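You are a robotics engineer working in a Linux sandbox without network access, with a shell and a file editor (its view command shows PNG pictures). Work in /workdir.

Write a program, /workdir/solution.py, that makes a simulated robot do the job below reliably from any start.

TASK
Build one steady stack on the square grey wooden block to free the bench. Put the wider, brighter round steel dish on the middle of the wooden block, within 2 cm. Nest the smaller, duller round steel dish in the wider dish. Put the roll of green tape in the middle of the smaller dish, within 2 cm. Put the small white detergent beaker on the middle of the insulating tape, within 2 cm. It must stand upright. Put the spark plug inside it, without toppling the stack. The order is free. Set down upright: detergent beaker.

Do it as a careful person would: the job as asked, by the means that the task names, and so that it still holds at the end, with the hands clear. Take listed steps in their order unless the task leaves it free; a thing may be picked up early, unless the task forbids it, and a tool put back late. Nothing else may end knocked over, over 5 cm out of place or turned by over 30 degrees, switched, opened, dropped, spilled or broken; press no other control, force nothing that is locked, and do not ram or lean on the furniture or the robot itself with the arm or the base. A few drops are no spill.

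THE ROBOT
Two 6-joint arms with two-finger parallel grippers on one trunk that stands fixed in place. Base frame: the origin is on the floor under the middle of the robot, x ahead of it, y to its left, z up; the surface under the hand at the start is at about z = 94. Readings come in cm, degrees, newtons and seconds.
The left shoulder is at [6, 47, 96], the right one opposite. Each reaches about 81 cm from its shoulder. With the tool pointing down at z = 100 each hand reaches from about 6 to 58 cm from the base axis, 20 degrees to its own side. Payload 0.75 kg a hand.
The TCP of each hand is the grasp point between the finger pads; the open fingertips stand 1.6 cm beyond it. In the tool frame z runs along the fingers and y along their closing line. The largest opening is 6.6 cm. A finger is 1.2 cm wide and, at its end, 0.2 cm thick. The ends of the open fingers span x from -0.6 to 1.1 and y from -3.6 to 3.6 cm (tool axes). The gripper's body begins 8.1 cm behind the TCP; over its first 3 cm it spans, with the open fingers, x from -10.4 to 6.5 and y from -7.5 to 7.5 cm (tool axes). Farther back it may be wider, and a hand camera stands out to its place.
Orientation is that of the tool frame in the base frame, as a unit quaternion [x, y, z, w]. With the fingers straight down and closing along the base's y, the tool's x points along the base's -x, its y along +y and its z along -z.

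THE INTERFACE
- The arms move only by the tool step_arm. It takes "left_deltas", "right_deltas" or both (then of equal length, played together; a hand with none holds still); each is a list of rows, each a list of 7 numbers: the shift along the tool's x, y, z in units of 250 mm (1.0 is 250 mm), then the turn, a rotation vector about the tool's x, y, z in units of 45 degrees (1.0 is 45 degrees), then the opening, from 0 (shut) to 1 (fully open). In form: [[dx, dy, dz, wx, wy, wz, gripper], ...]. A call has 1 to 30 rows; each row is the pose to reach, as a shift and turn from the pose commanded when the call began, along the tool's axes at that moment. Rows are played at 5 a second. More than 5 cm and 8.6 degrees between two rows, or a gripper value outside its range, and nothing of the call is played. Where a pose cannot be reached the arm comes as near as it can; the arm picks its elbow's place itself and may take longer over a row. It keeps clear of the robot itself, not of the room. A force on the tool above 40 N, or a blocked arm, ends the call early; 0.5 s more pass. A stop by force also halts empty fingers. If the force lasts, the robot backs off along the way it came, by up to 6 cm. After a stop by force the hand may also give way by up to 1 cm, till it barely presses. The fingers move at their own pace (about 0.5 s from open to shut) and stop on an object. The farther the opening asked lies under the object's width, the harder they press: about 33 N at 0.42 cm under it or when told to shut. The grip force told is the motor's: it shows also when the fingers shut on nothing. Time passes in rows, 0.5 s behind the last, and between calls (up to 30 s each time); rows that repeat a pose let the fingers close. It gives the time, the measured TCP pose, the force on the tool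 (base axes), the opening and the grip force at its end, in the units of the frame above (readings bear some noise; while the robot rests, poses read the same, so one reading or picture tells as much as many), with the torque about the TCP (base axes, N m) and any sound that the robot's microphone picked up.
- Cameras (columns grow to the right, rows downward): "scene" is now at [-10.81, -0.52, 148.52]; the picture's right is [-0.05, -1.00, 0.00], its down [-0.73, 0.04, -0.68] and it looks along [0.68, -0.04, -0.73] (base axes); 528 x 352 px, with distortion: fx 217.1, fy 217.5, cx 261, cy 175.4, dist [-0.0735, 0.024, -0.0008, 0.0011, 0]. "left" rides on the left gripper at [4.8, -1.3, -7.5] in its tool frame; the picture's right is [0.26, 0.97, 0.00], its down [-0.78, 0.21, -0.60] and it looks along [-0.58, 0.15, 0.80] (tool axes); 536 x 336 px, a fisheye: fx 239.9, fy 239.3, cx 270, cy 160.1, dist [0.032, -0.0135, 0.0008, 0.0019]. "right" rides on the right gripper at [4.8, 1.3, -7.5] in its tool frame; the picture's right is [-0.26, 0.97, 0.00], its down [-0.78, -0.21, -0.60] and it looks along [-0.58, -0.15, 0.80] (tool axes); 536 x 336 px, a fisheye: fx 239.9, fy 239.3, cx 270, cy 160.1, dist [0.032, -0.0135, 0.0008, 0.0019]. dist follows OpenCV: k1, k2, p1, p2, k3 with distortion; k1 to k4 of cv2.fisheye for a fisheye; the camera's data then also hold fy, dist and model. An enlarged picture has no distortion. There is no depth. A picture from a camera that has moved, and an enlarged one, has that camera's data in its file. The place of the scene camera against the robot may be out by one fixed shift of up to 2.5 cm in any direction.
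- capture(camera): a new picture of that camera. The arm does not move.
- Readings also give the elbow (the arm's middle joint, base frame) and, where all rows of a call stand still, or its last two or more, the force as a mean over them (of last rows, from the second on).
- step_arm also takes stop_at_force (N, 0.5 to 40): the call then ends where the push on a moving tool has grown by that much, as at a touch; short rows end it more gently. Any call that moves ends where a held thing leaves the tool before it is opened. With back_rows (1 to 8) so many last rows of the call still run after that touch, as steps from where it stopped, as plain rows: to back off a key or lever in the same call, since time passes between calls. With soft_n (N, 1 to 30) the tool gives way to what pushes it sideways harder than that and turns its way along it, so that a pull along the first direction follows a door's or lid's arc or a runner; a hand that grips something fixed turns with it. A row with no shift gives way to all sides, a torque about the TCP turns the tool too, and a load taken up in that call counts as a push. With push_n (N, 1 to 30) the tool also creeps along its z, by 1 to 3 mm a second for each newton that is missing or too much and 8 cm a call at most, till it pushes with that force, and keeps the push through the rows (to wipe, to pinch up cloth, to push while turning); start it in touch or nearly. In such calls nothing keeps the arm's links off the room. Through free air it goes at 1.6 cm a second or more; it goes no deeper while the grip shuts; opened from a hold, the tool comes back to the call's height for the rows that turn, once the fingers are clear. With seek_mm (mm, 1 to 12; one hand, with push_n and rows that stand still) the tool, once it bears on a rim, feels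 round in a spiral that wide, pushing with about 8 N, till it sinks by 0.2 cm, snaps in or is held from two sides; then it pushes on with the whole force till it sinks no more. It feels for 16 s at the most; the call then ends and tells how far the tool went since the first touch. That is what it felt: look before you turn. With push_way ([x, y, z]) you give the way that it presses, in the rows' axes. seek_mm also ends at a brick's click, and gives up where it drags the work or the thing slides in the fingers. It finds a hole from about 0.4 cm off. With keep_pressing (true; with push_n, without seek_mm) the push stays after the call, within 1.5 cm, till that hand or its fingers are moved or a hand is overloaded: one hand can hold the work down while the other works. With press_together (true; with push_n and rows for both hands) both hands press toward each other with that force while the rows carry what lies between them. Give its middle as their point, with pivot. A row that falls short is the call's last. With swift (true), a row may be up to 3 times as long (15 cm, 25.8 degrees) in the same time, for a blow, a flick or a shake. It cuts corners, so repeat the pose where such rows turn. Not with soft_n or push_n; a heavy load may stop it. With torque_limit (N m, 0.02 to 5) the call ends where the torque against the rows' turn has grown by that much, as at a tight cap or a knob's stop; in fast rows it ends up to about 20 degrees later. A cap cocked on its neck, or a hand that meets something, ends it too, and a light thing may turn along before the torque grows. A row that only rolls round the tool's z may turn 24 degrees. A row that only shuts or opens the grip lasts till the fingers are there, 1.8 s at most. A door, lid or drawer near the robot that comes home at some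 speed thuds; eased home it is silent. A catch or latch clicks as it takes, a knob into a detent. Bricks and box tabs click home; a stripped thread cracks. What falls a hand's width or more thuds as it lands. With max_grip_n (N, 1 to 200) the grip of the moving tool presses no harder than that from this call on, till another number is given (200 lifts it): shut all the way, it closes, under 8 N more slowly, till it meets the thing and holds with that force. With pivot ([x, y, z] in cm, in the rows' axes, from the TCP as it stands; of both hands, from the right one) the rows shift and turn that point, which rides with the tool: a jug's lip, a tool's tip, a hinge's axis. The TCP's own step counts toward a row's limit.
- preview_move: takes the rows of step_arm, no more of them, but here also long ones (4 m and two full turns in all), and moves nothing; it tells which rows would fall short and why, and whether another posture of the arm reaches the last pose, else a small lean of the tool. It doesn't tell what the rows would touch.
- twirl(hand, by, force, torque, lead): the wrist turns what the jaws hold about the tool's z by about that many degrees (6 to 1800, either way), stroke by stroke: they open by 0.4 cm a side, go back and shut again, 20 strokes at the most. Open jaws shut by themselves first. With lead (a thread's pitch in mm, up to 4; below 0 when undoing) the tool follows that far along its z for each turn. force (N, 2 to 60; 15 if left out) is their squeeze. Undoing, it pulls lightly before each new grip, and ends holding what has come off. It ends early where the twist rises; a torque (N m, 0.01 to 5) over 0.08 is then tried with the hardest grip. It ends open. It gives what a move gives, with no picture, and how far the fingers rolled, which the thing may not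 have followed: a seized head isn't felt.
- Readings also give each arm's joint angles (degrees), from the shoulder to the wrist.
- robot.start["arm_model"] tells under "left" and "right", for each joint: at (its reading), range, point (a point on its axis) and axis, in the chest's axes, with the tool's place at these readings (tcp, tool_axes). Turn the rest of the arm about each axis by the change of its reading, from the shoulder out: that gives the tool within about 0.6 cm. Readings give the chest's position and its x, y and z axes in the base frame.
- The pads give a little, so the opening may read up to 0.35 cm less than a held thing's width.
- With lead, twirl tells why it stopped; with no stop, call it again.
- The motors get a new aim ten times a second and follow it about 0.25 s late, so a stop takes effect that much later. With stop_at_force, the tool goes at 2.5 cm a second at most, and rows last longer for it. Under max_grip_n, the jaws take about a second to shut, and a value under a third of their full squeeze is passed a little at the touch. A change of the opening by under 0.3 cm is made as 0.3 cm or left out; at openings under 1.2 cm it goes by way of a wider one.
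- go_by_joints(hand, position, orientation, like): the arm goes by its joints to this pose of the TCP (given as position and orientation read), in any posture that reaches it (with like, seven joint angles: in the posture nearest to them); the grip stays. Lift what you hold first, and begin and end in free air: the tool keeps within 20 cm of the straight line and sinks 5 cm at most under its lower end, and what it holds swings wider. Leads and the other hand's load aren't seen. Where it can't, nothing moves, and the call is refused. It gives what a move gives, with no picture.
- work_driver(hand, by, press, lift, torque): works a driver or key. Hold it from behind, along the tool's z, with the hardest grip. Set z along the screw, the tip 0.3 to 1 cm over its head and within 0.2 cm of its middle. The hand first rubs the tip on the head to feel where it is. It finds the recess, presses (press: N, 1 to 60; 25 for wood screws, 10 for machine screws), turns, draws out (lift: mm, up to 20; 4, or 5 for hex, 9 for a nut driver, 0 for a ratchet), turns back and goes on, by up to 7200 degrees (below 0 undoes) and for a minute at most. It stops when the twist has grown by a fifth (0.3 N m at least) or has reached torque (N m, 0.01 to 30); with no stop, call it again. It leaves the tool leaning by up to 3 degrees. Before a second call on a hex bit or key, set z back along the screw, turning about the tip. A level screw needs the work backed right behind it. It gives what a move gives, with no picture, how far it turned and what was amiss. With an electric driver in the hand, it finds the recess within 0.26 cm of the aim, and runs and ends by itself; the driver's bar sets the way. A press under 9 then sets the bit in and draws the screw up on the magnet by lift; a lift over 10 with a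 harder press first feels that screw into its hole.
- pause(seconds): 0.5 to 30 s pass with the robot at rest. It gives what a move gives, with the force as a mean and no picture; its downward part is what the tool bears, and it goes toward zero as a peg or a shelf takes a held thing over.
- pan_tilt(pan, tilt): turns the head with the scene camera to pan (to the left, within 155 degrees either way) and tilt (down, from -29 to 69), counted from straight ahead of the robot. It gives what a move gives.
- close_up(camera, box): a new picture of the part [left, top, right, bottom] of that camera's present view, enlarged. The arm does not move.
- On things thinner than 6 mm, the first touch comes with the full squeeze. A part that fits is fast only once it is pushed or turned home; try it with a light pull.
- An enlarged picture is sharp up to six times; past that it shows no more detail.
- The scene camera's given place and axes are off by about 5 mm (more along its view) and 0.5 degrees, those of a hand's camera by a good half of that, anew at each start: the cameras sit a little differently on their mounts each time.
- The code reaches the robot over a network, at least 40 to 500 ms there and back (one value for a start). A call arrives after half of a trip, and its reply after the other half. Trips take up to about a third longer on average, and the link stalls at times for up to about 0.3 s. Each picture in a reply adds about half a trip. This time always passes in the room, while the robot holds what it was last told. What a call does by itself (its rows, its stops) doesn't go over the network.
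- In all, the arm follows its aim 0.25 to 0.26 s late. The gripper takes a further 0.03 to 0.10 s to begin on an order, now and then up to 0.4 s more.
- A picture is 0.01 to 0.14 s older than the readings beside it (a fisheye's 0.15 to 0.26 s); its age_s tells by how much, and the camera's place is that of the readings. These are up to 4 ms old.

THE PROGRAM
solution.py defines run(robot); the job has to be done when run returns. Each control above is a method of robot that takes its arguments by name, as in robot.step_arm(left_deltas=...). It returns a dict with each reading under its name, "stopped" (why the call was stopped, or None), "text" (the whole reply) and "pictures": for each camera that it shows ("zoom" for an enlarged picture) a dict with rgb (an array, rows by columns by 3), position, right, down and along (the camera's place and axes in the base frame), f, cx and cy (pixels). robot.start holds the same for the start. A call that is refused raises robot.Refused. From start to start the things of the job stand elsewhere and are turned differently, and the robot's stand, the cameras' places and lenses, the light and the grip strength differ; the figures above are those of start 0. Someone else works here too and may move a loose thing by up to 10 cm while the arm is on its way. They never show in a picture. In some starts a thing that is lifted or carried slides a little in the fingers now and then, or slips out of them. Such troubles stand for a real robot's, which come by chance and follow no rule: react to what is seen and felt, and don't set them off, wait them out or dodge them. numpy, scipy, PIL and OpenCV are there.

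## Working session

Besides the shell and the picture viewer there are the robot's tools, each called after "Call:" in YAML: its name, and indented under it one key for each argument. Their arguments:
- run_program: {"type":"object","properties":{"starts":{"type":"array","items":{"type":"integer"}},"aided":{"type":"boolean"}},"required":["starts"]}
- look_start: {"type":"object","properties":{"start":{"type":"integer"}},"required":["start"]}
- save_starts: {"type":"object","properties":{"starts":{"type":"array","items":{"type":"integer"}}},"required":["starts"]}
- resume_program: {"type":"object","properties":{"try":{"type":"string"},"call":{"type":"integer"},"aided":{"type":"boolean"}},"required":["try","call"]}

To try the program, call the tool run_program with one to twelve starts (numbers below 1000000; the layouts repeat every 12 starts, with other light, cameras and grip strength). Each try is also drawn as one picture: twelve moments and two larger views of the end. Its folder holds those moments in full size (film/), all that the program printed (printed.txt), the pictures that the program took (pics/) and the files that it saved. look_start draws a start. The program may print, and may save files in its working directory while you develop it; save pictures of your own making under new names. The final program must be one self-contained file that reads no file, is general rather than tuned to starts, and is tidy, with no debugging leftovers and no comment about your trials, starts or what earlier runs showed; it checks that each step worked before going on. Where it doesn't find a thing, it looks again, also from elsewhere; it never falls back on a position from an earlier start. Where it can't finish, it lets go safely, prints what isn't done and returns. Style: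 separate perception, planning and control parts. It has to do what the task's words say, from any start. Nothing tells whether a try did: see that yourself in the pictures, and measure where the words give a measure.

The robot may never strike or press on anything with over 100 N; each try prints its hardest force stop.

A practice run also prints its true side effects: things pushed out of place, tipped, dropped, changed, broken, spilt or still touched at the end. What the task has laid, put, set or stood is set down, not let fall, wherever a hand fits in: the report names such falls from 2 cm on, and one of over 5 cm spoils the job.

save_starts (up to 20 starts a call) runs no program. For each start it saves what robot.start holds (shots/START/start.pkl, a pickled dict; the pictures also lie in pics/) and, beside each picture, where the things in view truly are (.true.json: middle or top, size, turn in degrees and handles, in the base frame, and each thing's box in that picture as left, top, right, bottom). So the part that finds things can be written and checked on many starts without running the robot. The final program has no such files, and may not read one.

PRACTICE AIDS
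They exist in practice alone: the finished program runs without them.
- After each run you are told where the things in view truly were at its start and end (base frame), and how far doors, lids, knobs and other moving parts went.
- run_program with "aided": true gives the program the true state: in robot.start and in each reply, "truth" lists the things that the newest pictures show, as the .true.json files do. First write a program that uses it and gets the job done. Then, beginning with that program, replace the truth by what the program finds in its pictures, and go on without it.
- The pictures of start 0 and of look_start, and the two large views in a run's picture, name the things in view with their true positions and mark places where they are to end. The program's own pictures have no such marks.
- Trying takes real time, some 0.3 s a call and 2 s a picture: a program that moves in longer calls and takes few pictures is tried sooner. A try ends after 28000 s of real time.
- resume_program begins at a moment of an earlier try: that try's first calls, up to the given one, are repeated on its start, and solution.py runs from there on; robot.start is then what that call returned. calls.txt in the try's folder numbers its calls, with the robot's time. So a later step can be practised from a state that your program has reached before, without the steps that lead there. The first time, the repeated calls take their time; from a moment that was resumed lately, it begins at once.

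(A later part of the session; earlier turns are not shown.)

```bash
cd /workdir && cat src/c_perception.py
```

```text
# ============================================================================
# Perception
# ============================================================================

class View:
    """A picture without distortion, its camera and its edges."""

    def __init__(self, picture):
        left, _, right = np.linalg.svd(np.stack([picture[k] for k in ("right", "down", "along")], 1))
        self.pose = shift(picture["position"])
        self.pose[:3, :3] = left @ right
        self.focal = float(picture["f"])
        self.centre = np.array([picture["cx"], picture["cy"]], float)
        self.colour = cv2.GaussianBlur(picture["rgb"].astype(np.float32), (0, 0), 0.7)
        self.tone = np.sqrt(self.colour)
        self.lightness = np.log(self.colour.min(2) + 8)
        self.clear = cv2.erode(picture.get("valid", np.ones(self.colour.shape[:2], np.uint8)),
                               np.ones((7, 7), np.uint8), borderValue=0)
        self._fields = {}

    @property
    def eye(self):
        return origin(self.pose)

    @cached_property
    def clutter(self):
        """How unlike the dull, dark bench each pixel is, from 0 to 1."""
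        tint = np.log(self.colour + 8)
        tint -= np.median(tint[self.clear > 0], axis=0)
        odd = np.maximum((tint.max(2) - 0.3) / 0.2, (np.ptp(tint, axis=2) - 0.15) / 0.15)
        return cv2.GaussianBlur(cv2.dilate(np.clip(odd, 0, 1), np.ones((3, 3))), (0, 0), 1)

    def project(self, points):
        local = (points - self.eye) @ self.pose[:3, :3]
        return self.centre + self.focal * local[..., :2] / np.maximum(local[..., 2:], 1e-2)

    def pixels_per_cm(self, point):
        return self.focal / max((point - self.eye) @ z_axis(self.pose), 5.0)

    def normals(self, points, tangents):
        """Where outline points fall in the picture, and the way across the outline there."""
        pixels = self.project(points)
        along = unit(self.project(points + 0.02 * tangents) - pixels)
        return pixels, np.stack([along[..., 1], -along[..., 0]], -1)

    @staticmethod
    def sample(image, pixels):
        flat = np.clip(pixels.reshape(-1, 2), -9, 9999).astype(np.float32)
        grid = np.resize(flat, (len(flat) // 1024 + 1, 1024, 2))
        values = cv2.remap(image, grid, None, cv2.INTER_LINEAR, borderValue=0)
        return values.reshape((-1,) + image.shape[2:])[:len(flat)].reshape(
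            pixels.shape[:-1] + image.shape[2:])

    def hide(self, points):
        """Leave out the part of the picture that the hull of these points covers."""
        ahead = points[(points - self.eye) @ z_axis(self.pose) > 0.5]
        if len(ahead) > 2:
            hull = cv2.convexHull(np.clip(self.project(ahead), -2e4, 2e4).astype(np.int32))
            cv2.fillConvexPoly(self.clear, hull, 0)
            self._fields.clear()

    def field(self, blur):
        """Edge strength (0 to 1) and direction, as a vector at twice the edge's angle."""
        if 0 not in self._fields:
            dx, dy = (cv2.Sobel(self.tone, -1, *order) / 8 for order in ((1, 0), (0, 1)))
            doubled = np.dstack([(dx * dx - dy * dy).sum(2), 2 * (dx * dy).sum(2)])
            self._fields[0] = doubled * (self.clear / (norm(doubled) + 0.08))[..., None]
        if blur not in self._fields:
            self._fields[blur] = cv2.GaussianBlur(self._fields[0], (0, 0), blur)
        return self._fields[blur]

    def response(self, pixels, normals, blur):
        """How much of an edge with the given normal there is at each pixel."""
        value, (x, y) = self.sample(self.field(blur), pixels), np.moveaxis(normals, -1, 0)
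        return value[..., 0] * (x * x - y * y) + value[..., 1] * 2 * x * y


def stitch(pictures):
    """One picture from enlarged parts of the same view."""
    focal = max(p["f"] for p in pictures)
    corners = np.array([(np.array(corner) - (p["cx"], p["cy"])) * focal / p["f"]
                        for p in pictures for corner in ((0, 0), p["rgb"].shape[1::-1])])
    centre = -corners.min(0)
    width, height = np.ptp(corners, axis=0).astype(int)
    total, weight = np.zeros((height, width, 3), np.float32), np.zeros((height, width), np.float32)
    for picture in pictures:
        scale = focal / picture["f"]
        warp = np.c_[scale * np.eye(2), centre - scale * np.array([picture["cx"], picture["cy"]])]
        ramps = [np.minimum(np.arange(n), np.arange(n)[::-1]) for n in picture["rgb"].shape[:2]]
        share = cv2.warpAffine(np.outer(*ramps).astype(np.float32), warp, (width, height))
        part = cv2.warpAffine(picture["rgb"].astype(np.float32), warp, (width, height),
                              flags=cv2.INTER_CUBIC, borderMode=cv2.BORDER_REPLICATE)
        overlap = (share > 0) & (weight > 0)
        if overlap.any():
            part *= (np.median(total[overlap] / weight[overlap, None])
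                     / max(np.median(part[overlap]), 1.0))
        total += part * share[..., None]
        weight += share
    rgb = np.clip(total / np.maximum(weight, 1e-6)[..., None], 0, 255)
    return dict(pictures[0], rgb=rgb, valid=(weight > 0).astype(np.uint8),
                f=focal, cx=centre[0], cy=centre[1])


def unhidden(points, eye, thing, others):
    """Which points of a thing neither it nor the other things hide from the eye."""
    steps = np.arange(0.2, 18.0, 0.15)
    rays = points[:, None] + steps[:, None] * unit(eye - points)[:, None]
    before_eye = steps < norm(eye - points)[:, None]
    seen = ~((thing.distance(rays) < -0.04) & before_eye).any(1)
    for other in others:
        if other is not thing and other.pose is not None and (
                norm(origin(other.pose) - origin(thing.pose)) < 30):
            margin = np.minimum(0.15, steps / 4 - 0.15)
            seen &= ~((other.distance(rays) < margin) & before_eye).any(1)
    return seen


def seen_outline(eye, thing, others=()):
    """Points and tangents of a thing's outline that can be seen from the eye."""
    points, tangents = thing.shape.outline(transform(inverse(thing.pose), eye[None])[0])
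    points, tangents = transform(thing.pose, points), rotate(thing.pose, tangents)
    seen = unhidden(points, eye, thing, others)
    return points[seen], tangents[seen]


def pictured_outline(view, thing, others=()):
    points, tangents = seen_outline(view.eye, thing, others)
    shown = view.sample(view.clear, view.project(points)) > 0
    return points[shown], tangents[shown]


def nearest_edges(view, points, tangents, reach):
    """For each outline point the likeliest edge within reach (pixels): place, normal, weight."""
    pixels, normals = view.normals(points, tangents)
    offsets = np.arange(-reach - 1, reach + 1.01, 0.5)
    line = pixels[:, None] + offsets[:, None] * normals[:, None]
    sideways = normals[:, None, ::-1] * (1, -1)
    tones = sum(view.sample(view.tone, line + k * sideways) for k in (-1.5, 0, 1.5)) / 3
    slope, offsets, line = norm(tones[:, 2:] - tones[:, :-2]), offsets[1:-1], line[:, 1:-1]
    quality = np.maximum(view.response(line, normals[:, None], 0), 0)
    quality[:, 1:-1] *= (slope[:, 1:-1] >= slope[:, 2:]) & (slope[:, 1:-1] > slope[:, :-2])
    quality[:, [0, -1]] = 0
    merit = quality * slope ** 0.25 * np.exp(-0.5 * (offsets / (0.7 * reach)) ** 2)
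    rows, best = np.arange(len(points)), np.clip(merit.argmax(1), 1, len(offsets) - 2)
    before, peak, after = (slope[rows, best + k] for k in (-1, 0, 1))
    fine = np.clip(0.5 * (before - after) / np.minimum(before - 2 * peak + after, -1e-6), -1, 1)
    return pixels + (offsets[best] + 0.5 * fine)[:, None] * normals, normals, quality[rows, best]


def support(view, thing, others=()):
    """How much of the thing's outline lies on edges (0 to 1), and how much of it is in view."""
    points, tangents = pictured_outline(view, thing, others)
    if len(points) < 8:
        return 0.0, 0.0
    pixels, normals = view.normals(points, tangents)
    slack = max(1.0, 0.06 * view.pixels_per_cm(origin(thing.pose)))
    found, _, quality = nearest_edges(view, points, tangents, round(slack) + 1)
    hit = quality * np.clip(2 - norm(found - pixels) / slack, 0, 1)
    return hit.mean(), len(points) / len(seen_outline(view.eye, thing)[0])


def search(view, points, tangents, pivot, spread):
    """The rigid motion, drawn from a given spread, that best lays an outline on edges."""
    if len(points) < 8:
        return np.eye(4)
    keep = np.linspace(0, len(points) - 1, min(len(points), 110)).astype(int)
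    points, tangents, spread = points[keep], tangents[keep], np.asarray(spread, float)
    random = np.random.default_rng(0)
    draws = np.vstack([np.zeros(6), random.normal(size=(2400, 6))])
    travel = norm(view.project(transform(twist(draws[:60] * spread, pivot), points))
                  - view.project(points))
    step, blur = 1.0, np.clip(np.median(travel) / 4, 2, 10)
    for _ in range(5):
        motions = twist(draws * spread, pivot)
        pixels, normals = view.normals(transform(motions, points), rotate(motions, tangents))
        merit = np.maximum(view.response(pixels, normals, round(blur)), 0).mean(1)
        merit *= np.exp(-0.02 * (draws ** 2).sum(1))
        best = draws[np.argsort(-merit)[:30]]
        step, blur = 0.45 * step, max(1.0, 0.6 * blur)
        draws = np.vstack([best, np.repeat(best, 20, 0) + step * random.normal(size=(600, 6))])
    return twist(best[0] * spread, pivot)


@dataclass
class Prior:
    """Where something is believed to be, and by how much that may be off about a pivot."""
    pose: np.ndarray
    spread: np.ndarray
    pivot: np.ndarray = None

    def __post_init__(self):
        self.spread = np.asarray(self.spread, float)
        self.pivot = origin(self.pose) if self.pivot is None else self.pivot

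    def departure(self, pose):
        motion = pose @ inverse(self.pose)
        return np.r_[transform(motion, self.pivot[None])[0] - self.pivot, rotation_vector(motion)]


def adjust(view, priors, others=(), camera=None, reaches=(5, 3, 2, 2)):
    """Fit the poses of things ({thing: Prior}), and the camera's if it has a prior, to the edges."""
    bodies = list(priors.items()) + [(view, camera or Prior(view.pose, np.full(6, 1e-4)))]
    stiffness = np.concatenate([prior.spread for _, prior in bodies]) ** -2.0
    for reach in reaches:
        matches = []
        for thing in priors:
            points, tangents = pictured_outline(view, thing, others)
            matches.append((transform(inverse(thing.pose), points),
                            *nearest_edges(view, points, tangents, reach)))
        for _ in range(3):
            departures = [prior.departure(body.pose) for body, prior in bodies]
            pivots = [prior.pivot + d[:3] for (_, prior), d in zip(bodies, departures)]
            normal, gradient = np.diag(stiffness), stiffness * np.concatenate(departures)
            for k, (thing, (local, found, normals, quality)) in enumerate(zip(priors, matches)):
                points = transform(thing.pose, local)
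                pixels = view.project(points)
                error = ((pixels - found) * normals).sum(1)
                pull = np.stack([((view.project(points + 1e-3 * axis) - pixels) * normals).sum(1)
                                 for axis in (X, Y, Z)], 1) * 1e3
                jacobian = np.zeros((len(points), len(stiffness)))
                for block, sign in ((k, 1), (len(priors), -1)):
                    moment = np.radians(np.cross(points - pivots[block], pull))
                    jacobian[:, 6 * block:6 * block + 6] = sign * np.c_[pull, moment]
                noise = 1.0 + 0.08 * view.pixels_per_cm(origin(thing.pose))
                weight = quality / (1 + (error / (0.35 * reach)) ** 2) / noise ** 2
                normal += jacobian.T @ (jacobian * weight[:, None])
                gradient += jacobian.T @ (weight * error)
            steps = -np.linalg.solve(normal, gradient).reshape(-1, 6)
            for (body, _), step, pivot in zip(bodies, steps, pivots):
                body.pose = twist(step, pivot) @ body.pose


def settle(view, thing, spread, others=()):
    """Move a thing's pose, within a spread, on to its outline in the picture."""
    prior = Prior(thing.pose, spread)
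    thing.pose = search(view, *seen_outline(view.eye, thing, others), prior.pivot, spread) @ thing.pose
    adjust(view, {thing: prior}, others)


def likeness(view, thing, poses):
    return thing.paleness(view, poses) if thing.paleness else np.ones(poses.shape[:-2])


def candidates(view, thing, level, allowed, count):
    """The poses on a level surface at which the edges look most like the thing."""
    foot = np.r_[view.eye[:2], level]
    cell = 0.4 if thing.shape.radius < 2 else 0.7
    ranges = np.arange(cell, 100, cell)
    ways = np.arange(-180, 180, np.degrees(cell / max(1.4 * (view.eye[2] - level), 25)))
    places = shift(foot) @ turn(Z, ways)[None] @ shift(ranges[:, None] * X)[:, None]
    usable = allowed(origin(places)) & (view.sample(view.clear, view.project(origin(places))) > 0)
    blur = max(1, round(0.45 * cell * view.focal / (1.5 * (view.eye[2] - level))))
    found = []
    for rest, period in thing.rests:
        attitudes = turn(Z, np.arange(0, max(period, 1), 7.5 if period < 180 else 12)) @ rest
        scores = np.zeros((len(attitudes),) + usable.shape)
        for band in np.array_split(np.arange(len(ranges)), 10):
            rows, columns = np.nonzero(usable[band])
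            if not len(rows):
                continue
            eye = np.array([-ranges[band].mean(), 0, view.eye[2] - level])
            for k, attitude in enumerate(attitudes):
                poses = places[band[rows], columns] @ attitude
                score = likeness(view, thing, poses)
                likely = score > 0.2
                outline = seen_outline(eye, replace(thing, pose=attitude))
                points, tangents = (part[np.linspace(0, len(part) - 1, 48).astype(int)] for part in outline)
                frames = poses[likely] @ inverse(attitude)
                edges = view.response(*view.normals(transform(frames, points), rotate(frames, tangents)), blur)
                scores[k, band[rows][likely], columns[likely]] = score[likely] * edges.mean(1)
        best = scores.max(0)
        for row, column in np.argwhere((best == maximum_filter(best, 5)) & (best > 0)):
            pose = places[row, column] @ attitudes[scores[:, row, column].argmax()]
            found.append((best[row, column], pose))
    found.sort(key=lambda item: -item[0])
    return found[:count]


def finger_offset(view, tool):
    """How far the open fingers appear from their place, in the tool frame, or None if not seen."""
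    fingers = Thing("fingers", Gripper, pose=tool)
    settle(view, fingers, (0.3, 0.3, 0.35, 0.1, 0.1, 0.1))
    return origin(inverse(tool) @ fingers.pose) if support(view, fingers)[0] > 0.6 else None


class Scene:
    """What is believed about the things, and how pictures change that."""

    def __init__(self):
        self.things = make_things()
        self.held = None

    def standing(self, but=None):
        """The things with a known pose that are not in a hand."""
        return [t for t in self.things if t.pose is not None and t not in (self.held, but)]

    def missing(self):
        return [t for t in self.things if t.pose is None]

    def shows(self, view, thing):
        score, share = support(view, thing, self.standing())
        return score >= thing.proof and share >= 0.15

    def in_view(self, view, share):
        others = self.standing()
        return [t for t in others if support(view, t, others)[1] >= share]

    def register(self, view, pivot, spread):
        """Correct the camera's pose by the things in its picture, and theirs; tell which were seen."""
        others, expected = self.standing(), self.in_view(view, 0.15)
        if not expected:
            return []
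        camera, priors = Prior(view.pose, spread, pivot), {t: Prior(t.pose, t.doubt) for t in expected}
        points, tangents = map(np.vstack, zip(*(pictured_outline(view, t, others) for t in expected)))
        view.pose = inverse(search(view, points, tangents, pivot, spread)) @ view.pose
        adjust(view, priors, others, camera, (8, 5, 3))
        for thing in expected:
            if not self.shows(view, thing):
                thing.pose = priors[thing].pose
                settle(view, thing, 3 * priors[thing].spread, others)
                if self.shows(view, thing):
                    priors[thing].spread *= 3
                else:
                    thing.pose = priors.pop(thing).pose
        adjust(view, priors, others, camera, (3, 2))
        return list(priors)

    def track(self, view, thing, spread):
        """Follow a thing that may have shifted within a spread; tell whether it was seen."""
        trial = replace(thing)
        settle(view, trial, spread, self.standing(but=thing))
        score, share = support(view, trial, self.standing(but=thing))
        if score >= thing.proof and share >= 0.15:
            thing.pose = trial.pose
        return thing.pose is trial.pose

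    def find(self, view, thing, centre, reach):
        """Search the bench around a point for a thing; tell whether it was found."""
        others = self.standing(but=thing)

        def allowed(places):
            free = norm((places - centre)[..., :2]) < reach
            for other in others:
                free &= other.distance(places + Z) > 0.5 * min(thing.shape.radius, 4)
            return free

        best = thing.proof, None
        for _, pose in candidates(view, thing, BENCH_Z, allowed, 16 if thing.paleness else 5):
            trial = replace(thing, pose=pose)
            settle(view, trial, (0.4, 0.4, 0.01, 0.01, 0.01, 6), others)
            score, share = support(view, trial, others)
            score *= likeness(view, thing, trial.pose) ** 0.5 * min(1, share / 0.55)
            if score > best[0]:
                best = score, trial.pose
        if best[1] is not None:
            thing.pose, thing.doubt = best[1], STANDING
        return best[1] is not None
```

```bash
cd /workdir && cat src/d_planning.py src/e_control.py
```

```text
# ============================================================================
# Planning
# ============================================================================

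class Kinematics:
    """One arm in closed form, with the error between its read and its true tool pose.

    The joints are: azimuth, upper arm from the vertical, elbow bend, forearm roll,
    wrist pitch and tool roll. The error is a shift and a turn that swing with the azimuth.
    """

    LOW = np.array([-120.0, -60.0, 18.0, -150.0, 18.0, -170.0])
    HIGH = np.array([120.0, 79.0, 160.0, 150.0, 123.0, 170.0])
    EASE = np.array([20.0, 10.0, 22.0, 80.0, 10.0, 40.0])

    def __init__(self, start, hand):
        model = start["arm_model"][hand]
        shoulder, elbow, wrist = np.array(model["point"])[[1, 3, 5]]
        self.shoulder = shoulder + start["chest position"]
        self.lengths = norm(np.diff([shoulder, elbow, wrist, model["tcp"]], axis=0))
        self.error = np.zeros((2, 3))

    def frames(self, joints):
        """The poses of the elbow, the wrist and the tool as the motors read them."""
        q = np.moveaxis(np.asarray(joints, float), -1, 0)
        upper, fore, tool = (shift(length * Z) for length in self.lengths)
        elbow = shift(self.shoulder) @ turn(Z, q[0]) @ turn(Y, q[1]) @ upper
        wrist = elbow @ turn(Y, q[2]) @ fore
        return elbow, wrist, wrist @ turn(Z, q[3]) @ turn(Y, q[4]) @ turn(Z, q[5]) @ tool

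    def solve(self, read):
        """The joints at which the motors read a tool pose; out of reach, the elbow is straight."""
        upper, fore, tool = self.lengths
        wrist = origin(read) - tool * z_axis(read) - self.shoulder
        bend = np.arccos(np.clip((norm(wrist) ** 2 - upper ** 2 - fore ** 2) / (2 * upper * fore), -1, 1))
        lift = angle_between(wrist, Z) - np.degrees(np.arctan2(fore * np.sin(bend), upper + fore * np.cos(bend)))
        azimuth, bend = bearing(wrist), np.degrees(bend)
        rest = turn(Y, -lift - bend) @ turn(Z, -azimuth) @ read
        return np.stack([azimuth, lift, bend, bearing(z_axis(rest)), angle_between(z_axis(rest), Z),
                         bearing(rest[..., 2, :2] * (-1, 1))], -1)

    def _heading(self, pose):
        return turn(Z, bearing(origin(pose) - self.shoulder))

    def corrected(self, pose, sign=1):
        error = sign * rotate(self._heading(pose), self.error)
        return shift(error[..., 0, :]) @ spin(error[..., 1, :], origin(pose)) @ pose

    def learn(self, read, true):
        error = np.array([origin(true) - origin(read), rotation_vector(true @ inverse(read))])
        self.error = rotate(inverse(self._heading(read)), error)

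    def forward(self, joints):
        return self.corrected(self.frames(joints)[2])

    def inverse(self, true):
        return self.solve(self.corrected(true, -1))

    def strain(self, joints):
        """A cost that grows near the joints' limits and is infinite beyond them."""
        margin = np.minimum(joints - self.LOW, self.HIGH - joints)
        cost = (np.clip(1 - margin / self.EASE, 0, 1) ** 2).sum(-1)
        return np.where(margin.min(-1) < 0, np.inf, cost)

    def links(self, joints):
        """Points along the middle of the upper arm and of the forearm."""
        elbow, wrist = (origin(frame)[..., None, :] for frame in self.frames(joints)[:2])
        share = np.linspace(0, 1, 7)[:, None]
        return np.concatenate([self.shoulder + share * (elbow - self.shoulder),
                               elbow + share * (wrist - elbow)], -2)


@dataclass
class Grasp:
    """A way to hold a thing: the tool's pose in the thing's frame and how the fingers work."""
    pose: np.ndarray
    opening: float
    width: float
    release: float
    force: float
    cost: float


def pinch(point, lean, tilt, roll, beyond):
    """The tool pose that closes along y on a point, with the tips ending beyond it.

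    The tool points down, leans about x and tilts about its closing line.
    """
    return (shift(point) @ turn(X, -lean) @ turn(Y, 180 + tilt) @ turn(Z, roll)
            @ shift(beyond * Z - Gripper.TIP))


def wall_grasps(radius, height, lean, depth, tilts, width, release):
    """One finger inside a ring's wall and one outside."""
    return [Grasp(pinch((0, radius, height), lean, tilt, roll, depth / 2 / np.cos(np.radians(tilt))),
                  width + 2.0, width, release, 40.0, (tilt / 40) ** 2)
            for tilt, roll in product(tilts, (0, 180))]


def beaker_grasps():
    """Across the beaker, a little under its rim."""
    return [Grasp(pinch((0, 0, 5.6), 0, tilt, roll, 0.7), Gripper.OPEN, 5.5, Gripper.OPEN, 12.0,
                  ((tilt - 28) / 30) ** 2)
            for tilt, roll in product((20, 30, 40, 50, 60), (0, 180))]


def plug_grasps():
    """Across the plug near one end, with the tool slanting toward the other end."""
    return [Grasp(pinch((0, 0, height), 0, way * (90 - slant), roll, 0.5), width + 1.8, width, width + 0.6,
                  40.0, cost + ((35 - slant) / 20) ** 2)
            for (height, way, width, cost), slant, roll in product(
                ((1.7, 1, 1.2, 0.0), (-2.8, -1, 1.3, 1.0)), (20, 28, 36, 44), (0, 180))]


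GRASPS = {
    WIDE_DISH_SHAPE: wall_grasps(7.0, 3.25, 16, 1.9, range(-40, 41, 10), 0.2, 2.0),
    SMALL_DISH_SHAPE: wall_grasps(6.1, 2.75, 11, 1.5, range(-30, 31, 10), 0.2, 0.9),
    TAPE_SHAPE: wall_grasps(2.35, 1.2, 0, 1.3, range(-30, 31, 10), 1.3, 2.4),
    BEAKER_SHAPE: beaker_grasps(),
    PLUG_SHAPE: plug_grasps(),
}
HOVER = 6.0
TURNS = turn(Z, np.arange(0, 360, 10))


def gap(points, things, floor=BENCH_Z):
    """How far each set of points stays from the things and from a floor."""
    least = points[..., 2].min(-1) - floor
    for thing in things:
        near = norm(points - thing.place) < thing.shape.radius + thing.shape.height + 4
        distances = np.full(near.shape, np.inf)
        distances[near] = thing.distance(points[near])
        least = np.minimum(least, distances.min(-1))
    return least


def shortfall(room, wanted, least):
    """A cost for having less room than wanted; infinite under the least."""
    return np.where(room < least, np.inf, np.clip((wanted - room) / (wanted - least), 0, 1) ** 2)


def backed_off(tool, distance):
    return tool @ shift(-distance * Z)


def raised(tool, height):
    return shift(height * Z) @ tool


class Planner:
    """Chooses grasps, places and routes that are within reach and clear of the things."""

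    BODY = np.vstack(Gripper.BODY)
    BYSTANDERS_Z = BENCH_Z + 7.5

    def __init__(self, scene):
        self.scene = scene

    def rate(self, kinematics, tools, thing, opening):
        """The cost of taking or leaving a thing at each of the tool poses."""
        stations = np.stack([tools, backed_off(tools, 2), backed_off(tools, HOVER), raised(tools, HOVER)])
        joints = kinematics.inverse(stations)
        costs = kinematics.strain(joints).max(0)
        usable, others = np.isfinite(costs), self.scene.standing(but=thing)
        stations, joints = stations[:3, usable], joints[0, usable]
        fingers = gap(transform(stations, np.vstack(Gripper.fingers(opening))), others, -np.inf)
        tips = gap(transform(stations[0], np.vstack(Gripper.fingers(opening))), [])
        body = gap(transform(stations[::2], self.BODY), others)
        links = gap(kinematics.links(joints), others, -np.inf)
        costs[usable] += (3 * shortfall(fingers.min(0), 1.2, -0.35) + shortfall(tips, 0.5, 0.2)
                          + 3 * shortfall(body.min(0), 3.5, 0.8) + 3 * shortfall(links, 8.0, 5.0))
        return costs

    def best_pick(self, kinematics, thing, grasp):
        """The best way round the thing for a grasp, with its cost."""
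        costs = self.rate(kinematics, thing.pose @ TURNS @ grasp.pose, thing, grasp.opening)
        return costs.min(), replace(grasp, pose=TURNS[costs.argmin()] @ grasp.pose)

    def best_place(self, kinematics, thing, grasp, goal):
        """The best pose at the goal for a thing in a grasp, with its cost."""
        poses, extra = goal.options(thing, grasp)
        costs = extra + self.rate(kinematics, poses @ grasp.pose, thing, grasp.release)
        return costs.min(), poses[costs.argmin()]

    def choose(self, arms, thing, goal):
        """The arm and the grasp that best take a thing to a goal, with their cost."""
        best = np.inf, None, None
        for grasp, arm in product(sorted(GRASPS[thing.shape], key=lambda g: g.cost), arms):
            if grasp.cost < best[0]:
                cost, grasp = self.best_pick(arm.kinematics, thing, grasp)
                if cost + grasp.cost < best[0]:
                    cost += grasp.cost + self.best_place(arm.kinematics, thing, grasp, goal)[0]
                    if cost < best[0]:
                        best = cost, arm, grasp
        return best

    def route(self, kinematics, start, end, opening, load=None):
        """Joint corners up, across and down, with the arm raised as little as keeps it clear."""
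        points = np.vstack(Gripper.fingers(opening) + [self.BODY] + ([] if load is None else [load]))
        share, things = np.linspace(0, 1, 17)[:, None], self.scene.standing()
        best = -np.inf, None
        for lifts in sorted(product((0, 4, 8, 13, 19, 26), repeat=2), key=lambda pair: sum(pair) + max(pair)):
            first, last = (joints - lift * np.eye(6)[1] for joints, lift in zip((start, end), lifts))
            across = first + share * (last - first)
            swept = transform(kinematics.forward(across), points)
            room = min(gap(swept, things, self.BYSTANDERS_Z - 1).min(),
                       gap(kinematics.links(across), things, -np.inf).min() - 4)
            if room > best[0]:
                best = room, [start, first, last, end]
            if room >= 2.0:
                break
        return np.array(best[1])


@dataclass
class OnTop:
    """The goal of standing upright on the middle of another thing."""
    base: Thing

    def seat(self):
        return self.base.place + self.base.shape.seat * Z

    def options(self, thing, grasp):
        return shift(self.seat()) @ TURNS, 0.0

    def met_by(self, thing, within):
        off = thing.place - self.seat()
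        return norm(off[:2]) < within and abs(off[2]) < 0.7 and angle_between(z_axis(thing.pose), Z) < 7


class Inside(OnTop):
    """The goal of a rod that leans inside a cup, held by its upper end as low as the fingers fit."""

    def options(self, thing, grasp):
        tool_axis, held_at = z_axis(grasp.pose), transform(grasp.pose, Gripper.TIP[None])[0]
        down = -np.sign(held_at[2]) * Z
        across = unit(tool_axis - (tool_axis @ down) * down)
        upright = np.eye(4)
        upright[:3, :3] = across, np.cross(-down, across), -down
        leans, offsets, drops = np.array(list(product(
            np.arange(6, 31, 4), np.arange(-1.5, 0.6, 0.25), np.arange(0.3, 3, 0.3)))).T
        poses = (shift(self.seat() + np.outer(offsets, X) + np.outer(drops, Z)) @ turn(Y, leans)
                 @ shift(thing.shape.height * Z) @ upright)
        fingers = transform(poses @ grasp.pose, np.vstack(Gripper.fingers(grasp.release)))
        rod = transform(poses, thing.shape.skin[thing.shape.skin @ down < 2.5])
        costs = (4 * shortfall(gap(fingers, [self.base]), 0.6, 0.15)
                 + 4 * shortfall(gap(rod, [self.base]), 0.8, 0.3) + drops ** 2 - leans / 30)
        about_cup = shift(self.seat()) @ TURNS @ shift(-self.seat())
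        return about_cup @ poses[costs.argmin()], costs.min() + 1


# ============================================================================
# Control
# ============================================================================

class Setback(Exception):
    """A step did not go as planned; the job looks again and goes on from what it finds."""


class Link:
    """Passes calls to the robot and keeps its latest readings."""

    def __init__(self, robot):
        self.robot, self.readings = robot, robot.start

    def act(self, control, **arguments):
        try:
            self.readings = getattr(self.robot, control)(**arguments)
        except self.robot.Refused as refusal:
            raise Setback(f"{control} was refused: {refusal}") from refusal
        return self.readings

    def close_up(self, camera, box):
        return self.robot.close_up(camera=camera, box=[int(v) for v in box])["pictures"]["zoom"]


class Arm:
    """Moves one arm along joint paths, making up for the way its soft joints trail."""

    # How far a joint rests from its command after it has moved up, and after it has moved down.
    TRAIL = np.array([(-0.25, -0.45, -0.15, -0.3, -0.3, -0.3), (0.25, 1.5, 1.05, 0.3, 0.3, 0.3)])
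    PARKED = np.array([0.0, -12.0, 82.0, 0.0, 105.0, 0.0])
    PICTURE_BOX = (90, 0, 450, 60)

    def __init__(self, link, hand):
        self.link, self.hand = link, hand
        self.kinematics = Kinematics(link.readings, hand)
        self.trail = self.TRAIL.copy()
        self.command = raised(self.read_pose, 0.22)
        self.opening = Gripper.OPEN
        self.force = 40.0
        self.mount_error = None
        self.sighted = False

    @property
    def read_pose(self):
        pose = shift(self.link.readings[self.hand + "_position"])
        pose[:3, :3] = Rotation.from_quat(self.link.readings[self.hand + "_orientation"]).as_matrix()
        return pose

    @property
    def pose(self):
        return self.kinematics.corrected(self.read_pose)

    @property
    def joints(self):
        return self.kinematics.solve(self.read_pose)

    @property
    def width(self):
        return self.link.readings[self.hand + "_width"]

    def hulls(self):
        """Sets of points whose hulls cover the arm."""
        cube = box_points(np.full(3, -4.5), np.full(3, 4.5), 9)
        links = self.kinematics.links(self.joints)
        return ([transform(self.pose, part) for part in Gripper.BODY + Gripper.fingers(self.width)]
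                + [(part[:, None] + cube).reshape(-1, 3) for part in (links[:7], links[7:])])

    def _play(self, commands, **options):
        """Send tool poses as rows; raise a Setback if the robot ends them early."""
        steps = inverse(self.command) @ commands
        rows = np.c_[origin(steps) / 25, rotation_vector(steps) / 45,
                     np.full(len(steps), self.opening / Gripper.OPEN)]
        reply = self.link.act("step_arm", **{self.hand + "_deltas": rows.tolist()},
                              max_grip_n=self.force, **options)
        self.command = commands[-1]
        if reply["stopped"] or any("out of reach" in key for key in reply):
            self.command = self.read_pose
            raise Setback(f"the {self.hand} arm stopped early: {reply['stopped'] or 'out of reach'}")

    def follow(self, corners, pace, free=True):
        """Go through joint corners at a pace in cm a row; free says that nothing will be touched."""
        dense = np.vstack([np.linspace(a, b, 24) for a, b in zip(corners, corners[1:])])
        poses = self.kinematics.frames(dense)[2]
        steps = inverse(poses[:-1]) @ poses[1:]
        effort = np.maximum(norm(origin(steps)) / pace, norm(rotation_vector(steps)) / min(2.5 * pace, 6.0))
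        effort = np.r_[0, np.cumsum(effort)]
        count = int(np.ceil(effort[-1])) + 2
        speed = np.minimum(np.minimum(np.arange(count), np.arange(count)[::-1]) / 2 + 0.5, 1)
        marks = np.r_[0, np.cumsum(speed)] / speed.sum() * effort[-1]
        path = np.stack([np.interp(marks, effort, column) for column in dense.T], 1)

        trail, aims = self.joints - self.kinematics.solve(self.command), []
        for before, joints in zip(path, path[1:]):
            edge = np.where(joints > before, *self.trail)
            room = np.minimum(10 * np.abs(joints - before), 1.0)
            trail = trail + np.clip(edge - trail, -room, room)
            aims.append(joints - trail)
        commands = self.kinematics.frames(aims)[2]
        while len(commands):
            within = norm(rotation_vector(inverse(self.command) @ commands[:30])) < 110
            count = len(within) if within.all() else within.argmin()
            self._play(commands[:count])
            commands = commands[count:]
        if free:
            last = path[-1] - path[max(len(path) - 3, 0)]
            seen = np.clip(self.joints - self.kinematics.solve(self.command),
                           self.TRAIL[0] - 0.6, self.TRAIL[1] + 0.6)
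            for edge, moved in zip(self.trail, (last > 0.3, last < -0.3)):
                edge[moved] += 0.5 * (seen - edge)[moved]

    def glide(self, target, pace=1.2, free=True):
        """Take the tool straight to a pose."""
        corners = self.kinematics.inverse(straight_line(self.pose, target, 6))
        if not np.isfinite(self.kinematics.strain(np.clip(corners, -170, 170) * 0.985 + 0.015 * 70)).all():
            raise Setback("the pose is out of reach")
        self.follow(np.vstack([self.joints, corners[1:]]), pace, free)

    def reach(self, target, pace=1.2, within=0.15):
        """Glide to a pose in free air and take out what is left of the miss."""
        for _ in range(3):
            if norm(origin(target) - origin(self.pose)) < within and (
                    norm(rotation_vector(target @ inverse(self.pose))) < 10 * within):
                break
            self.glide(target, pace)

    def grip(self, opening, force=None):
        self.opening, self.force = opening, force or self.force
        self._play(np.stack([self.command] * 4))

    def view(self):
        """The hand camera's picture with the fingers left out; it calibrates the mount on them."""
        view = View(self.link.close_up(self.hand, self.PICTURE_BOX))
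        mount = inverse(self.read_pose) @ view.pose
        if self.mount_error is None and self.width > Gripper.OPEN - 0.1:
            view.pose = mount
            self.mount_error = finger_offset(view, np.eye(4))
        if self.mount_error is not None:
            mount = shift(-self.mount_error) @ mount
        view.pose = self.pose @ mount
        for finger, side in zip(Gripper.fingers(self.width), (-1, 1)):
            view.hide(transform(self.pose, np.vstack([finger + 0.12 * way for way in (Z, Y, -Y, -X)])))
        return view


class Head:
    """Takes sharp, wide pictures of the bench with the scene camera."""

    TILT = 42
    TILES = [(left, top, left + 192, top + 128) for top in (62, 162) for left in (0, 168, 336)]

    def __init__(self, link):
        self.link = link
        self.first_pan = link.readings["head pan, tilt"][0]
        self.correction = np.eye(4)

    def view(self, pan, arms):
        self.link.act("pan_tilt", pan=self.first_pan + pan, tilt=self.TILT)
        view = View(stitch([self.link.close_up("scene", box) for box in self.TILES]))
        view.pose = self.correction @ view.pose
        for arm in arms:
            for hull in arm.hulls():
                view.hide(hull)
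        return view
```

```bash
cd /workdir && cat src/f_task.py dev/debug.py dev/common.py dev/p1.py dev/sheet.py
```

```text
# ============================================================================
# Task
# ============================================================================

class Job:
    """Builds the stack one thing at a time, checking every step with the cameras."""

    def __init__(self, robot):
        link = Link(robot)
        self.arms = [Arm(link, hand) for hand in ("left", "right")]
        self.head = Head(link)
        self.scene = Scene()
        self.planner = Planner(self.scene)
        self.block, *self.pieces = self.scene.things
        self.goals = {thing: (Inside if thing.shape is PLUG_SHAPE else OnTop)(base)
                      for base, thing in zip(self.scene.things, self.pieces)}
        self.stacked = []
        self.grasp = None

    # ---- moving about

    def travel(self, arm, joints):
        held = self.scene.held
        load = None if held is None else transform(inverse(self.grasp.pose), held.shape.skin)
        route = self.planner.route(arm.kinematics, arm.joints, joints, max(arm.opening, arm.width), load)
        arm.follow(route, 3.6 if held is None else 2.4)

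    def park(self, arms):
        for arm in arms:
            if np.abs(arm.joints - arm.PARKED)[:3].max() > 12:
                self.travel(arm, arm.PARKED)

    def nearest_arm(self, point):
        return min(self.arms, key=lambda arm: norm(point - arm.kinematics.shoulder))

    # ---- looking

    def look(self, arm):
        """Take a hand picture; update the load, the arm's error and the things. Gives those seen."""
        view, held = arm.view(), self.scene.held
        if held is not None:
            held.pose = arm.pose @ inverse(self.grasp.pose)
            if not self.scene.track(view, held, (0.3, 0.3, 0.3, 4, 4, 4)):
                raise Setback(f"the {held.name} is not seen in the hand")
            self.grasp = replace(self.grasp, pose=inverse(held.pose) @ arm.pose)
            view.hide(held.skin())
        first = not any(other.sighted for other in self.arms)
        spread = (0.3, 0.3, 0.3, 1.5, 1.5, 1.5) if arm.sighted else (
            (1.5, 1.5, 0.6, 3.5, 3.5, 3.5) if first else (0.6, 0.6, 0.6, 3.5, 3.5, 3.5))
        expected = view.pose
        seen = self.scene.register(view, origin(arm.pose), spread)
        if len(seen) >= (1 if arm.sighted else 2):
            true = view.pose @ inverse(expected) @ arm.pose
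            if first:
                rebase = shift((origin(arm.pose) - origin(true)) * (1, 1, 0))
                for body in self.scene.standing() + [view]:
                    body.pose = rebase @ body.pose
                self.head.correction, true = rebase @ self.head.correction, rebase @ true
            arm.kinematics.learn(arm.read_pose, true)
            arm.sighted = True
        return view, seen

    def look_down(self, arm, point):
        """Look at the bench around a point from high above."""
        self.park(other for other in self.arms if other is not arm)
        way = (point - arm.kinematics.shoulder) * (1, 1, 0)
        distance = np.clip(norm(way) - 8, 24, 44)
        tool = (shift(arm.kinematics.shoulder) @ turn(Z, bearing(way)) @ shift((distance, 0, 19))
                @ turn(Y, 180 - (distance - 24) * 0.9))
        arm.opening = Gripper.OPEN
        self.travel(arm, arm.kinematics.solve(tool))
        return self.look(arm)

    def scan(self, pan):
        """Search a head picture for the missing things."""
        self.park(self.arms)
        view = self.head.view(pan, self.arms)
        ahead = view.eye + z_axis(view.pose) * (BENCH_Z - view.eye[2]) / z_axis(view.pose)[2]
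        for _ in range(2):
            for thing in self.scene.missing():
                self.scene.find(view, thing, *((ahead, 55) if self.block.pose is None else (self.block.place, 48)))
            expected = view.pose
            self.scene.register(view, view.eye, (0.05, 0.05, 1.0, 0.4, 0.4, 0.05))
            self.head.correction = view.pose @ inverse(expected) @ self.head.correction

    def sweep(self, wanted, around):
        """Look with the hands, around a point, until the wanted things are known."""
        arm = self.nearest_arm(around)
        for angle in (0, 35, -35):
            point = transform(turn(Z, angle, arm.kinematics.shoulder), around[None])[0]
            view, _ = self.look_down(arm, point)
            for thing in self.scene.missing():
                self.scene.find(view, thing, self.block.place, 48)
            if arm.sighted and all(thing.pose is not None for thing in wanted):
                break

    def sight(self, arm, thing):
        """See a thing from where the hand is; follow it if it has been moved."""
        view, seen = self.look(arm)
        if thing not in seen:
            if not self.scene.find(view, thing, thing.place, 14):
                thing.pose = None
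            raise Setback(f"the {thing.name} is not where it was")

    # ---- handling

    def pick(self, arm, thing, grasp):
        arm.opening = grasp.opening
        self.travel(arm, arm.kinematics.inverse(backed_off(thing.pose @ grasp.pose, HOVER)))
        self.sight(arm, thing)
        arm.reach(backed_off(thing.pose @ grasp.pose, 3.0), within=0.3)
        self.sight(arm, thing)
        arm.reach(backed_off(thing.pose @ grasp.pose, 3.0), within=0.25)
        arm.glide(thing.pose @ grasp.pose, 0.7, free=False)
        arm.grip(0.0, grasp.force)
        if abs(arm.width - grasp.width) > 0.8:
            raise Setback(f"the fingers did not close on the {thing.name}")
        self.scene.held, self.grasp = thing, replace(grasp, pose=inverse(thing.pose) @ arm.pose)
        arm.glide(raised(arm.pose, 4.0))
        self.look(arm)

    def place(self, arm, thing, goal):
        def target():
            cost, pose = self.planner.best_place(arm.kinematics, thing, self.grasp, goal)
            if not np.isfinite(cost):
                raise Setback(f"the {thing.name} cannot be set down as it is held")
            return pose

        pose = target()
        offset = shift(-goal.seat()) @ pose
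        self.travel(arm, arm.kinematics.inverse(raised(pose @ self.grasp.pose, HOVER + 2)))
        for height in (3.5, 1.5):
            self.look(arm)
            arm.reach(raised(shift(goal.seat()) @ offset @ self.grasp.pose, height), within=0.2)
        self.look(arm)
        pose = shift(goal.seat()) @ offset
        arm.glide(raised(pose @ self.grasp.pose, -0.15), 0.5, free=False)
        arm.grip(self.grasp.release)
        self.scene.held, thing.pose = None, pose
        arm.glide(backed_off(arm.pose, HOVER))
        thing.doubt = ASKEW
        self.look(arm)
        thing.doubt = STANDING

    def run(self):
        self.scan(0)
        self.sweep(self.scene.things, np.mean([t.place for t in self.scene.standing()], axis=0))
        for thing in self.pieces:
            cost, arm, grasp = self.planner.choose(self.arms, thing, self.goals[thing])
            self.park(other for other in self.arms if other is not arm)
            if not arm.sighted:
                self.look_down(arm, thing.place)
                cost, arm, grasp = self.planner.choose([arm], thing, self.goals[thing])
            self.pick(arm, thing, grasp)
            self.place(arm, thing, self.goals[thing])
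        self.park(self.arms)


def run(robot):
    Job(robot).run()


# ---------------------------------------------------------------- development only
import pickle, time, traceback
np.set_printoptions(precision=2, suppress=True, linewidth=200)
_NAMES = ['wood offcut','steel parts dish','oil dish','insulating tape','beaker of detergent','spark plug']
_S = dict(n=0, truth={}, t0=time.time(), views=[])
def _log(*a):
    with open('log.txt','a') as f: print(*a, file=f)
def _wrap(cls, name):
    def deco(f):
        old = getattr(cls, name); setattr(cls, name, lambda *a, **k: f(old, *a, **k))
    return deco
def _truth(t):
    i = [x.name for x in make_things()].index(t.name); T = _S['truth'].get(_NAMES[i])
    if T is None or t.pose is None: return ''
    mid = transform(t.pose, np.array([[0,0,0 if i==5 else t.shape.height/2]]))[0]
    return f" err{mid-np.array(T['centre'])} tilt{angle_between(z_axis(t.pose),Z):.0f}/{T.get('tilt',0):.0f}"
def _draw(view, things, label, k=1):
    img = (255*(view.colour/255)**.8*(.65+.35*view.clear[...,None])).astype(np.uint8).copy()
    for t in things:
        if t.pose is None: continue
        for u,v in np.clip(view.project(seen_outline(view.eye,t,things)[0]),-99,3000):
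            cv2.circle(img,(int(round(u*16)),int(round(v*16))),12,(255,0,0),-1,cv2.LINE_AA,4)
    _S['n'] += 1
    cv2.putText(img,f"{_S['n']} {label}",(4,18),0,.6,(255,255,0),2)
    cv2.imwrite(f"v{_S['n']:03d}.jpg", img[...,::-1], [cv2.IMWRITE_JPEG_QUALITY,88])
@_wrap(Link,'close_up')
def _(old, self, camera, box):
    r = self.robot.close_up(camera=camera, box=[int(v) for v in box]); _S['calls']=_S.get('calls',0)+1
    for t in r.get('truth',[]): _S['truth'][t['name']] = t
    return r['pictures']['zoom']
@_wrap(Link,'act')
def _(old, self, control, **k):
    _S['calls']=_S.get('calls',0)+1
    return old(self, control, **k)
@_wrap(Arm,'view')
def _(old, self):
    had = self.mount_error is not None
    v = old(self); _S['view'] = v; _S['vpose'] = v.pose.copy(); _S['vclear']=v.clear.copy()
    if not had: _log('  mount', self.hand, self.mount_error)
    return v
@_wrap(Head,'view')
def _(old, self, *a):
    v = old(self, *a); _S['view'] = v; return v
@_wrap(Job,'scan')
def _(old, self, *a, **k):
    r = old(self, *a, **k); _draw(_S['view'], self.scene.things, 'scan')
    _log(f"#{_S['n']} scan", *[f'\n     {t.name} {t.place if t.pose is not None else None} {support(_S["view"],t,self.scene.standing())[0] if t.pose is not None else 0:.2f}{_truth(t)}' for t in self.scene.things])
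    return r
@_wrap(Job,'look')
def _(old, self, arm, *a, **k):
    seen = []; t0 = time.time(); _S['view'] = None
    before = dict(poses=[t.pose for t in self.scene.things], doubts=[t.doubt for t in self.scene.things], held=self.scene.held and self.scene.things.index(self.scene.held), tool=arm.pose, width=arm.width)
    try:
        r = old(self, arm, *a, **k); seen = r[1]; return r
    finally:
        v = _S['view']; sc = self.scene
        if v is not None:
            clear = v.clear; v.clear = _S['vclear']; v._fields = {}
            _draw(v, sc.things, arm.hand)
            pickle.dump(dict(before, png=cv2.imencode('.png',v.colour.astype(np.uint8))[1], f=v.focal, c=v.centre, pose=_S['vpose'], after=v.pose, after_poses=[t.pose for t in sc.things], truth=dict(_S['truth'])), open(f"v{_S['n']:03d}.pkl",'wb'))
            out = f"#{_S['n']} look c{_S['calls']} {time.time()-t0:.1f}s bias {arm.kinematics.error.ravel()}"
            for t in sc.things:
                if t.pose is None: continue
                s, share = support(v, t, sc.standing())
                if share > .1: out += f"\n     {'H' if t is sc.held else '+' if t in seen else '-'} {t.name[:6]} {s:.2f}@{share:.2f}{_truth(t)}"
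                if t is sc.held: out += f" grasp {origin(self.grasp.pose)} {z_axis(self.grasp.pose)}"
            _log(out); v.clear = clear; v._fields = {}
@_wrap(Arm,'follow')
def _(old, self, corners, pace, *a, **k):
    try: old(self, corners, pace, *a, **k)
    finally:
        r = self.link.readings; want = self.kinematics.frames(corners[-1])[2]
        _log(f"  c{_S['calls']} t{r['time_s']:.0f} {self.hand[0]} to {origin(self.kinematics.corrected(want))} miss {origin(self.read_pose)-origin(want)} {norm(rotation_vector(self.read_pose@inverse(want))):.1f} F{np.round(r[self.hand+'_force'])} w{self.width} trail {np.round(self.joints-self.kinematics.solve(self.command),1)}", r['stopped'] or '', *[f'{k}: {r[k]}' for k in r if 'sound' in k or 'heard' in k])
@_wrap(Arm,'grip')
def _(old, self, *a, **k):
    p = self.read_pose
    try: old(self, *a, **k)
    finally:
        r = self.link.readings
        _log(f"  c{_S['calls']} grip {a} w{self.width} f{r[self.hand+'_finger_force']} moved {origin(self.read_pose)-origin(p)} F{np.round(r[self.hand+'_force'])}", r['stopped'] or '', *[f'{k}: {r[k]}' for k in r if 'sound' in k or 'heard' in k])
@_wrap(Job,'pick')
def _(old, self, arm, thing, grasp):
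    _log(f'== pick {thing.name} {arm.hand} cost {grasp.cost:.1f} q {np.round(arm.kinematics.inverse(thing.pose@grasp.pose))} grasp {origin(grasp.pose)} {z_axis(grasp.pose)}'); return old(self, arm, thing, grasp)
@_wrap(Job,'place')
def _(old, self, arm, thing, *a):
    _log(f'== place {thing.name}'); return old(self, arm, thing, *a)
@_wrap(Setback,'__init__')
def _(old, self, *a):
    _log('!! setback', *a); _S.setdefault('setbacks',[]).append(f"#{_S['n']} {a[0][:70]}"); old(self, *a)
_run = run
def run(robot):
    try: _run(robot)
    except Exception:
        _log(traceback.format_exc()); print(traceback.format_exc()[-400:])
    print('real %.0f s, %d looks' % (time.time()-_S['t0'], _S['n']), *_S.get('setbacks',[])[:8], sep='; ')
import glob, pickle, time, sys
import numpy as np, cv2
for f in sorted(glob.glob('/workdir/src/*.py')): exec(compile(open(f).read(), f, 'exec'))
np.set_printoptions(precision=2, suppress=True, linewidth=180)
NAMES=['wood offcut','steel parts dish','oil dish','insulating tape','beaker of detergent','spark plug']
def load(run):
    log = pickle.load(open(f'/workdir/runs/{run}/log.pkl','rb'))
    T={}
    for e in log:
        for t in e[2].get('truth',[]): T.setdefault(t['name'],t)
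    return log,T
def true_pose(t,i):
    c=np.array(t['centre'])
    if i==5: return shift(c)@turn(Z,t['yaw'])@turn(Y,90)
    return shift([c[0],c[1],t['foot_top_z'][0]])@turn(Z,t['yaw'])
def overlay(view, things, k=1, img=None, col=(255,0,0)):
    if img is None:
        img=(view.colour*(.6+.4*view.clear[...,None])).astype(np.uint8); img=cv2.resize(img,None,fx=k,fy=k,interpolation=cv2.INTER_CUBIC)
    for t in things:
        if t.pose is None: continue
        for u,v in (view.project(pictured_outline(view,t,things)[0])+.5)*k-.5:
            cv2.circle(img,(int(round(u*16)),int(round(v*16))),12,col,-1,cv2.LINE_AA,4)
    return img
def save(img,f): cv2.imwrite(f,img[...,::-1])
def grid(ims,cols):
    h=max(i.shape[0] for i in ims); w=max(i.shape[1] for i in ims)
    W=np.zeros((h*((len(ims)+cols-1)//cols),w*cols,3),np.uint8)
    for k,i in enumerate(ims): W[k//cols*h:k//cols*h+i.shape[0],k%cols*w:k%cols*w+i.shape[1]]=i
    return W
def loadv(run,n):
    d=pickle.load(open(f'/workdir/runs/{run}/v{n:03d}.pkl','rb'))
    P=d['pose']; rgb=cv2.imdecode(d['png'],1)
    v=View(dict(rgb=rgb,right=P[:3,0],down=P[:3,1],along=P[:3,2],position=P[:3,3],f=d['f'],cx=d['c'][0],cy=d['c'][1]))
    v.colour=rgb.astype(np.float32); v.tone=np.sqrt(v.colour); v.lightness=np.log(v.colour.min(2)+8)
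    for finger in Gripper.fingers(d['width']): v.hide(transform(d['tool'], np.vstack([finger + 0.12 * way for way in (Z, Y, -Y, -X)])))
    return v,d
from common import *
import json
class FakeArm: pass
def setup(s):
    st=pickle.load(open(f'/workdir/shots/{s}/start.pkl','rb'))
    T={}
    for f in glob.glob(f'/workdir/shots/{s}/pics/*.true.json')+glob.glob(f'/workdir/shots/{s}/*.true.json'):
        d=json.load(open(f)); d=d if isinstance(d,list) else d.get('things',d)
        for t in d: T.setdefault(t['name'],t)
    if any(n not in T for n in NAMES): T={**T,**load(f'006_start{s}')[1]}
    sc=Scene()
    for i,t in enumerate(sc.things): t.pose=true_pose(T[NAMES[i]],i)
    arms=[]
    for h in('left','right'):
        a=FakeArm(); a.hand=h; a.kinematics=Kinematics(st,h); arms.append(a)
    return sc,arms
if __name__=='__main__':
  for s in map(int,sys.argv[1:]):
    sc,arms=setup(s); P=Planner(sc)
    for base,t in zip(sc.things,sc.things[1:]):
        goal=(Inside if t.shape is PLUG_SHAPE else OnTop)(base); t0=time.time()
        c,a,g=P.choose(arms,t,goal)
        if a is None: print(s,t.name,'NONE'); t.pose=shift(goal.seat()); continue
        c2,pose=P.best_place(a.kinematics,t,g,goal)
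        print(s,f'{t.name:10s} {a.hand[0]} cost {c:.1f} (style {g.cost:.1f} place {c2:.1f}) tilt {angle_between(z_axis(t.pose@g.pose),-Z):.0f}/{angle_between(z_axis(pose@g.pose),-Z):.0f}',np.round(a.kinematics.inverse(t.pose@g.pose)),np.round(a.kinematics.inverse(pose@g.pose)),f'{time.time()-t0:.1f}s', (np.round(origin(pose)-goal.seat(),1),round(angle_between(z_axis(pose),Z))) if t.shape is PLUG_SHAPE else '')
        t.pose=pose
import sys,cv2,numpy as np
run=sys.argv[1]; size=int(sys.argv[2]); cols=int(sys.argv[3]); ims=[]
for a in sys.argv[4:]:
    r=a.split('-'); 
    for n in range(int(r[0]),int(r[-1])+1):
        im=cv2.imread(f'/workdir/runs/{run}/v{n:03d}.jpg')
        if im is None: continue
        k=size/max(im.shape[:2]); im=cv2.resize(im,None,fx=k,fy=k,interpolation=cv2.INTER_AREA); ims.append(im)
h=max(i.shape[0] for i in ims)
W=np.zeros((h*((len(ims)+cols-1)//cols),size*cols,3),np.uint8)
for k,i in enumerate(ims): W[k//cols*h:k//cols*h+i.shape[0],k%cols*size:k%cols*size+i.shape[1]]=i[:,:size]
cv2.imwrite('/tmp/s.png',W)
```

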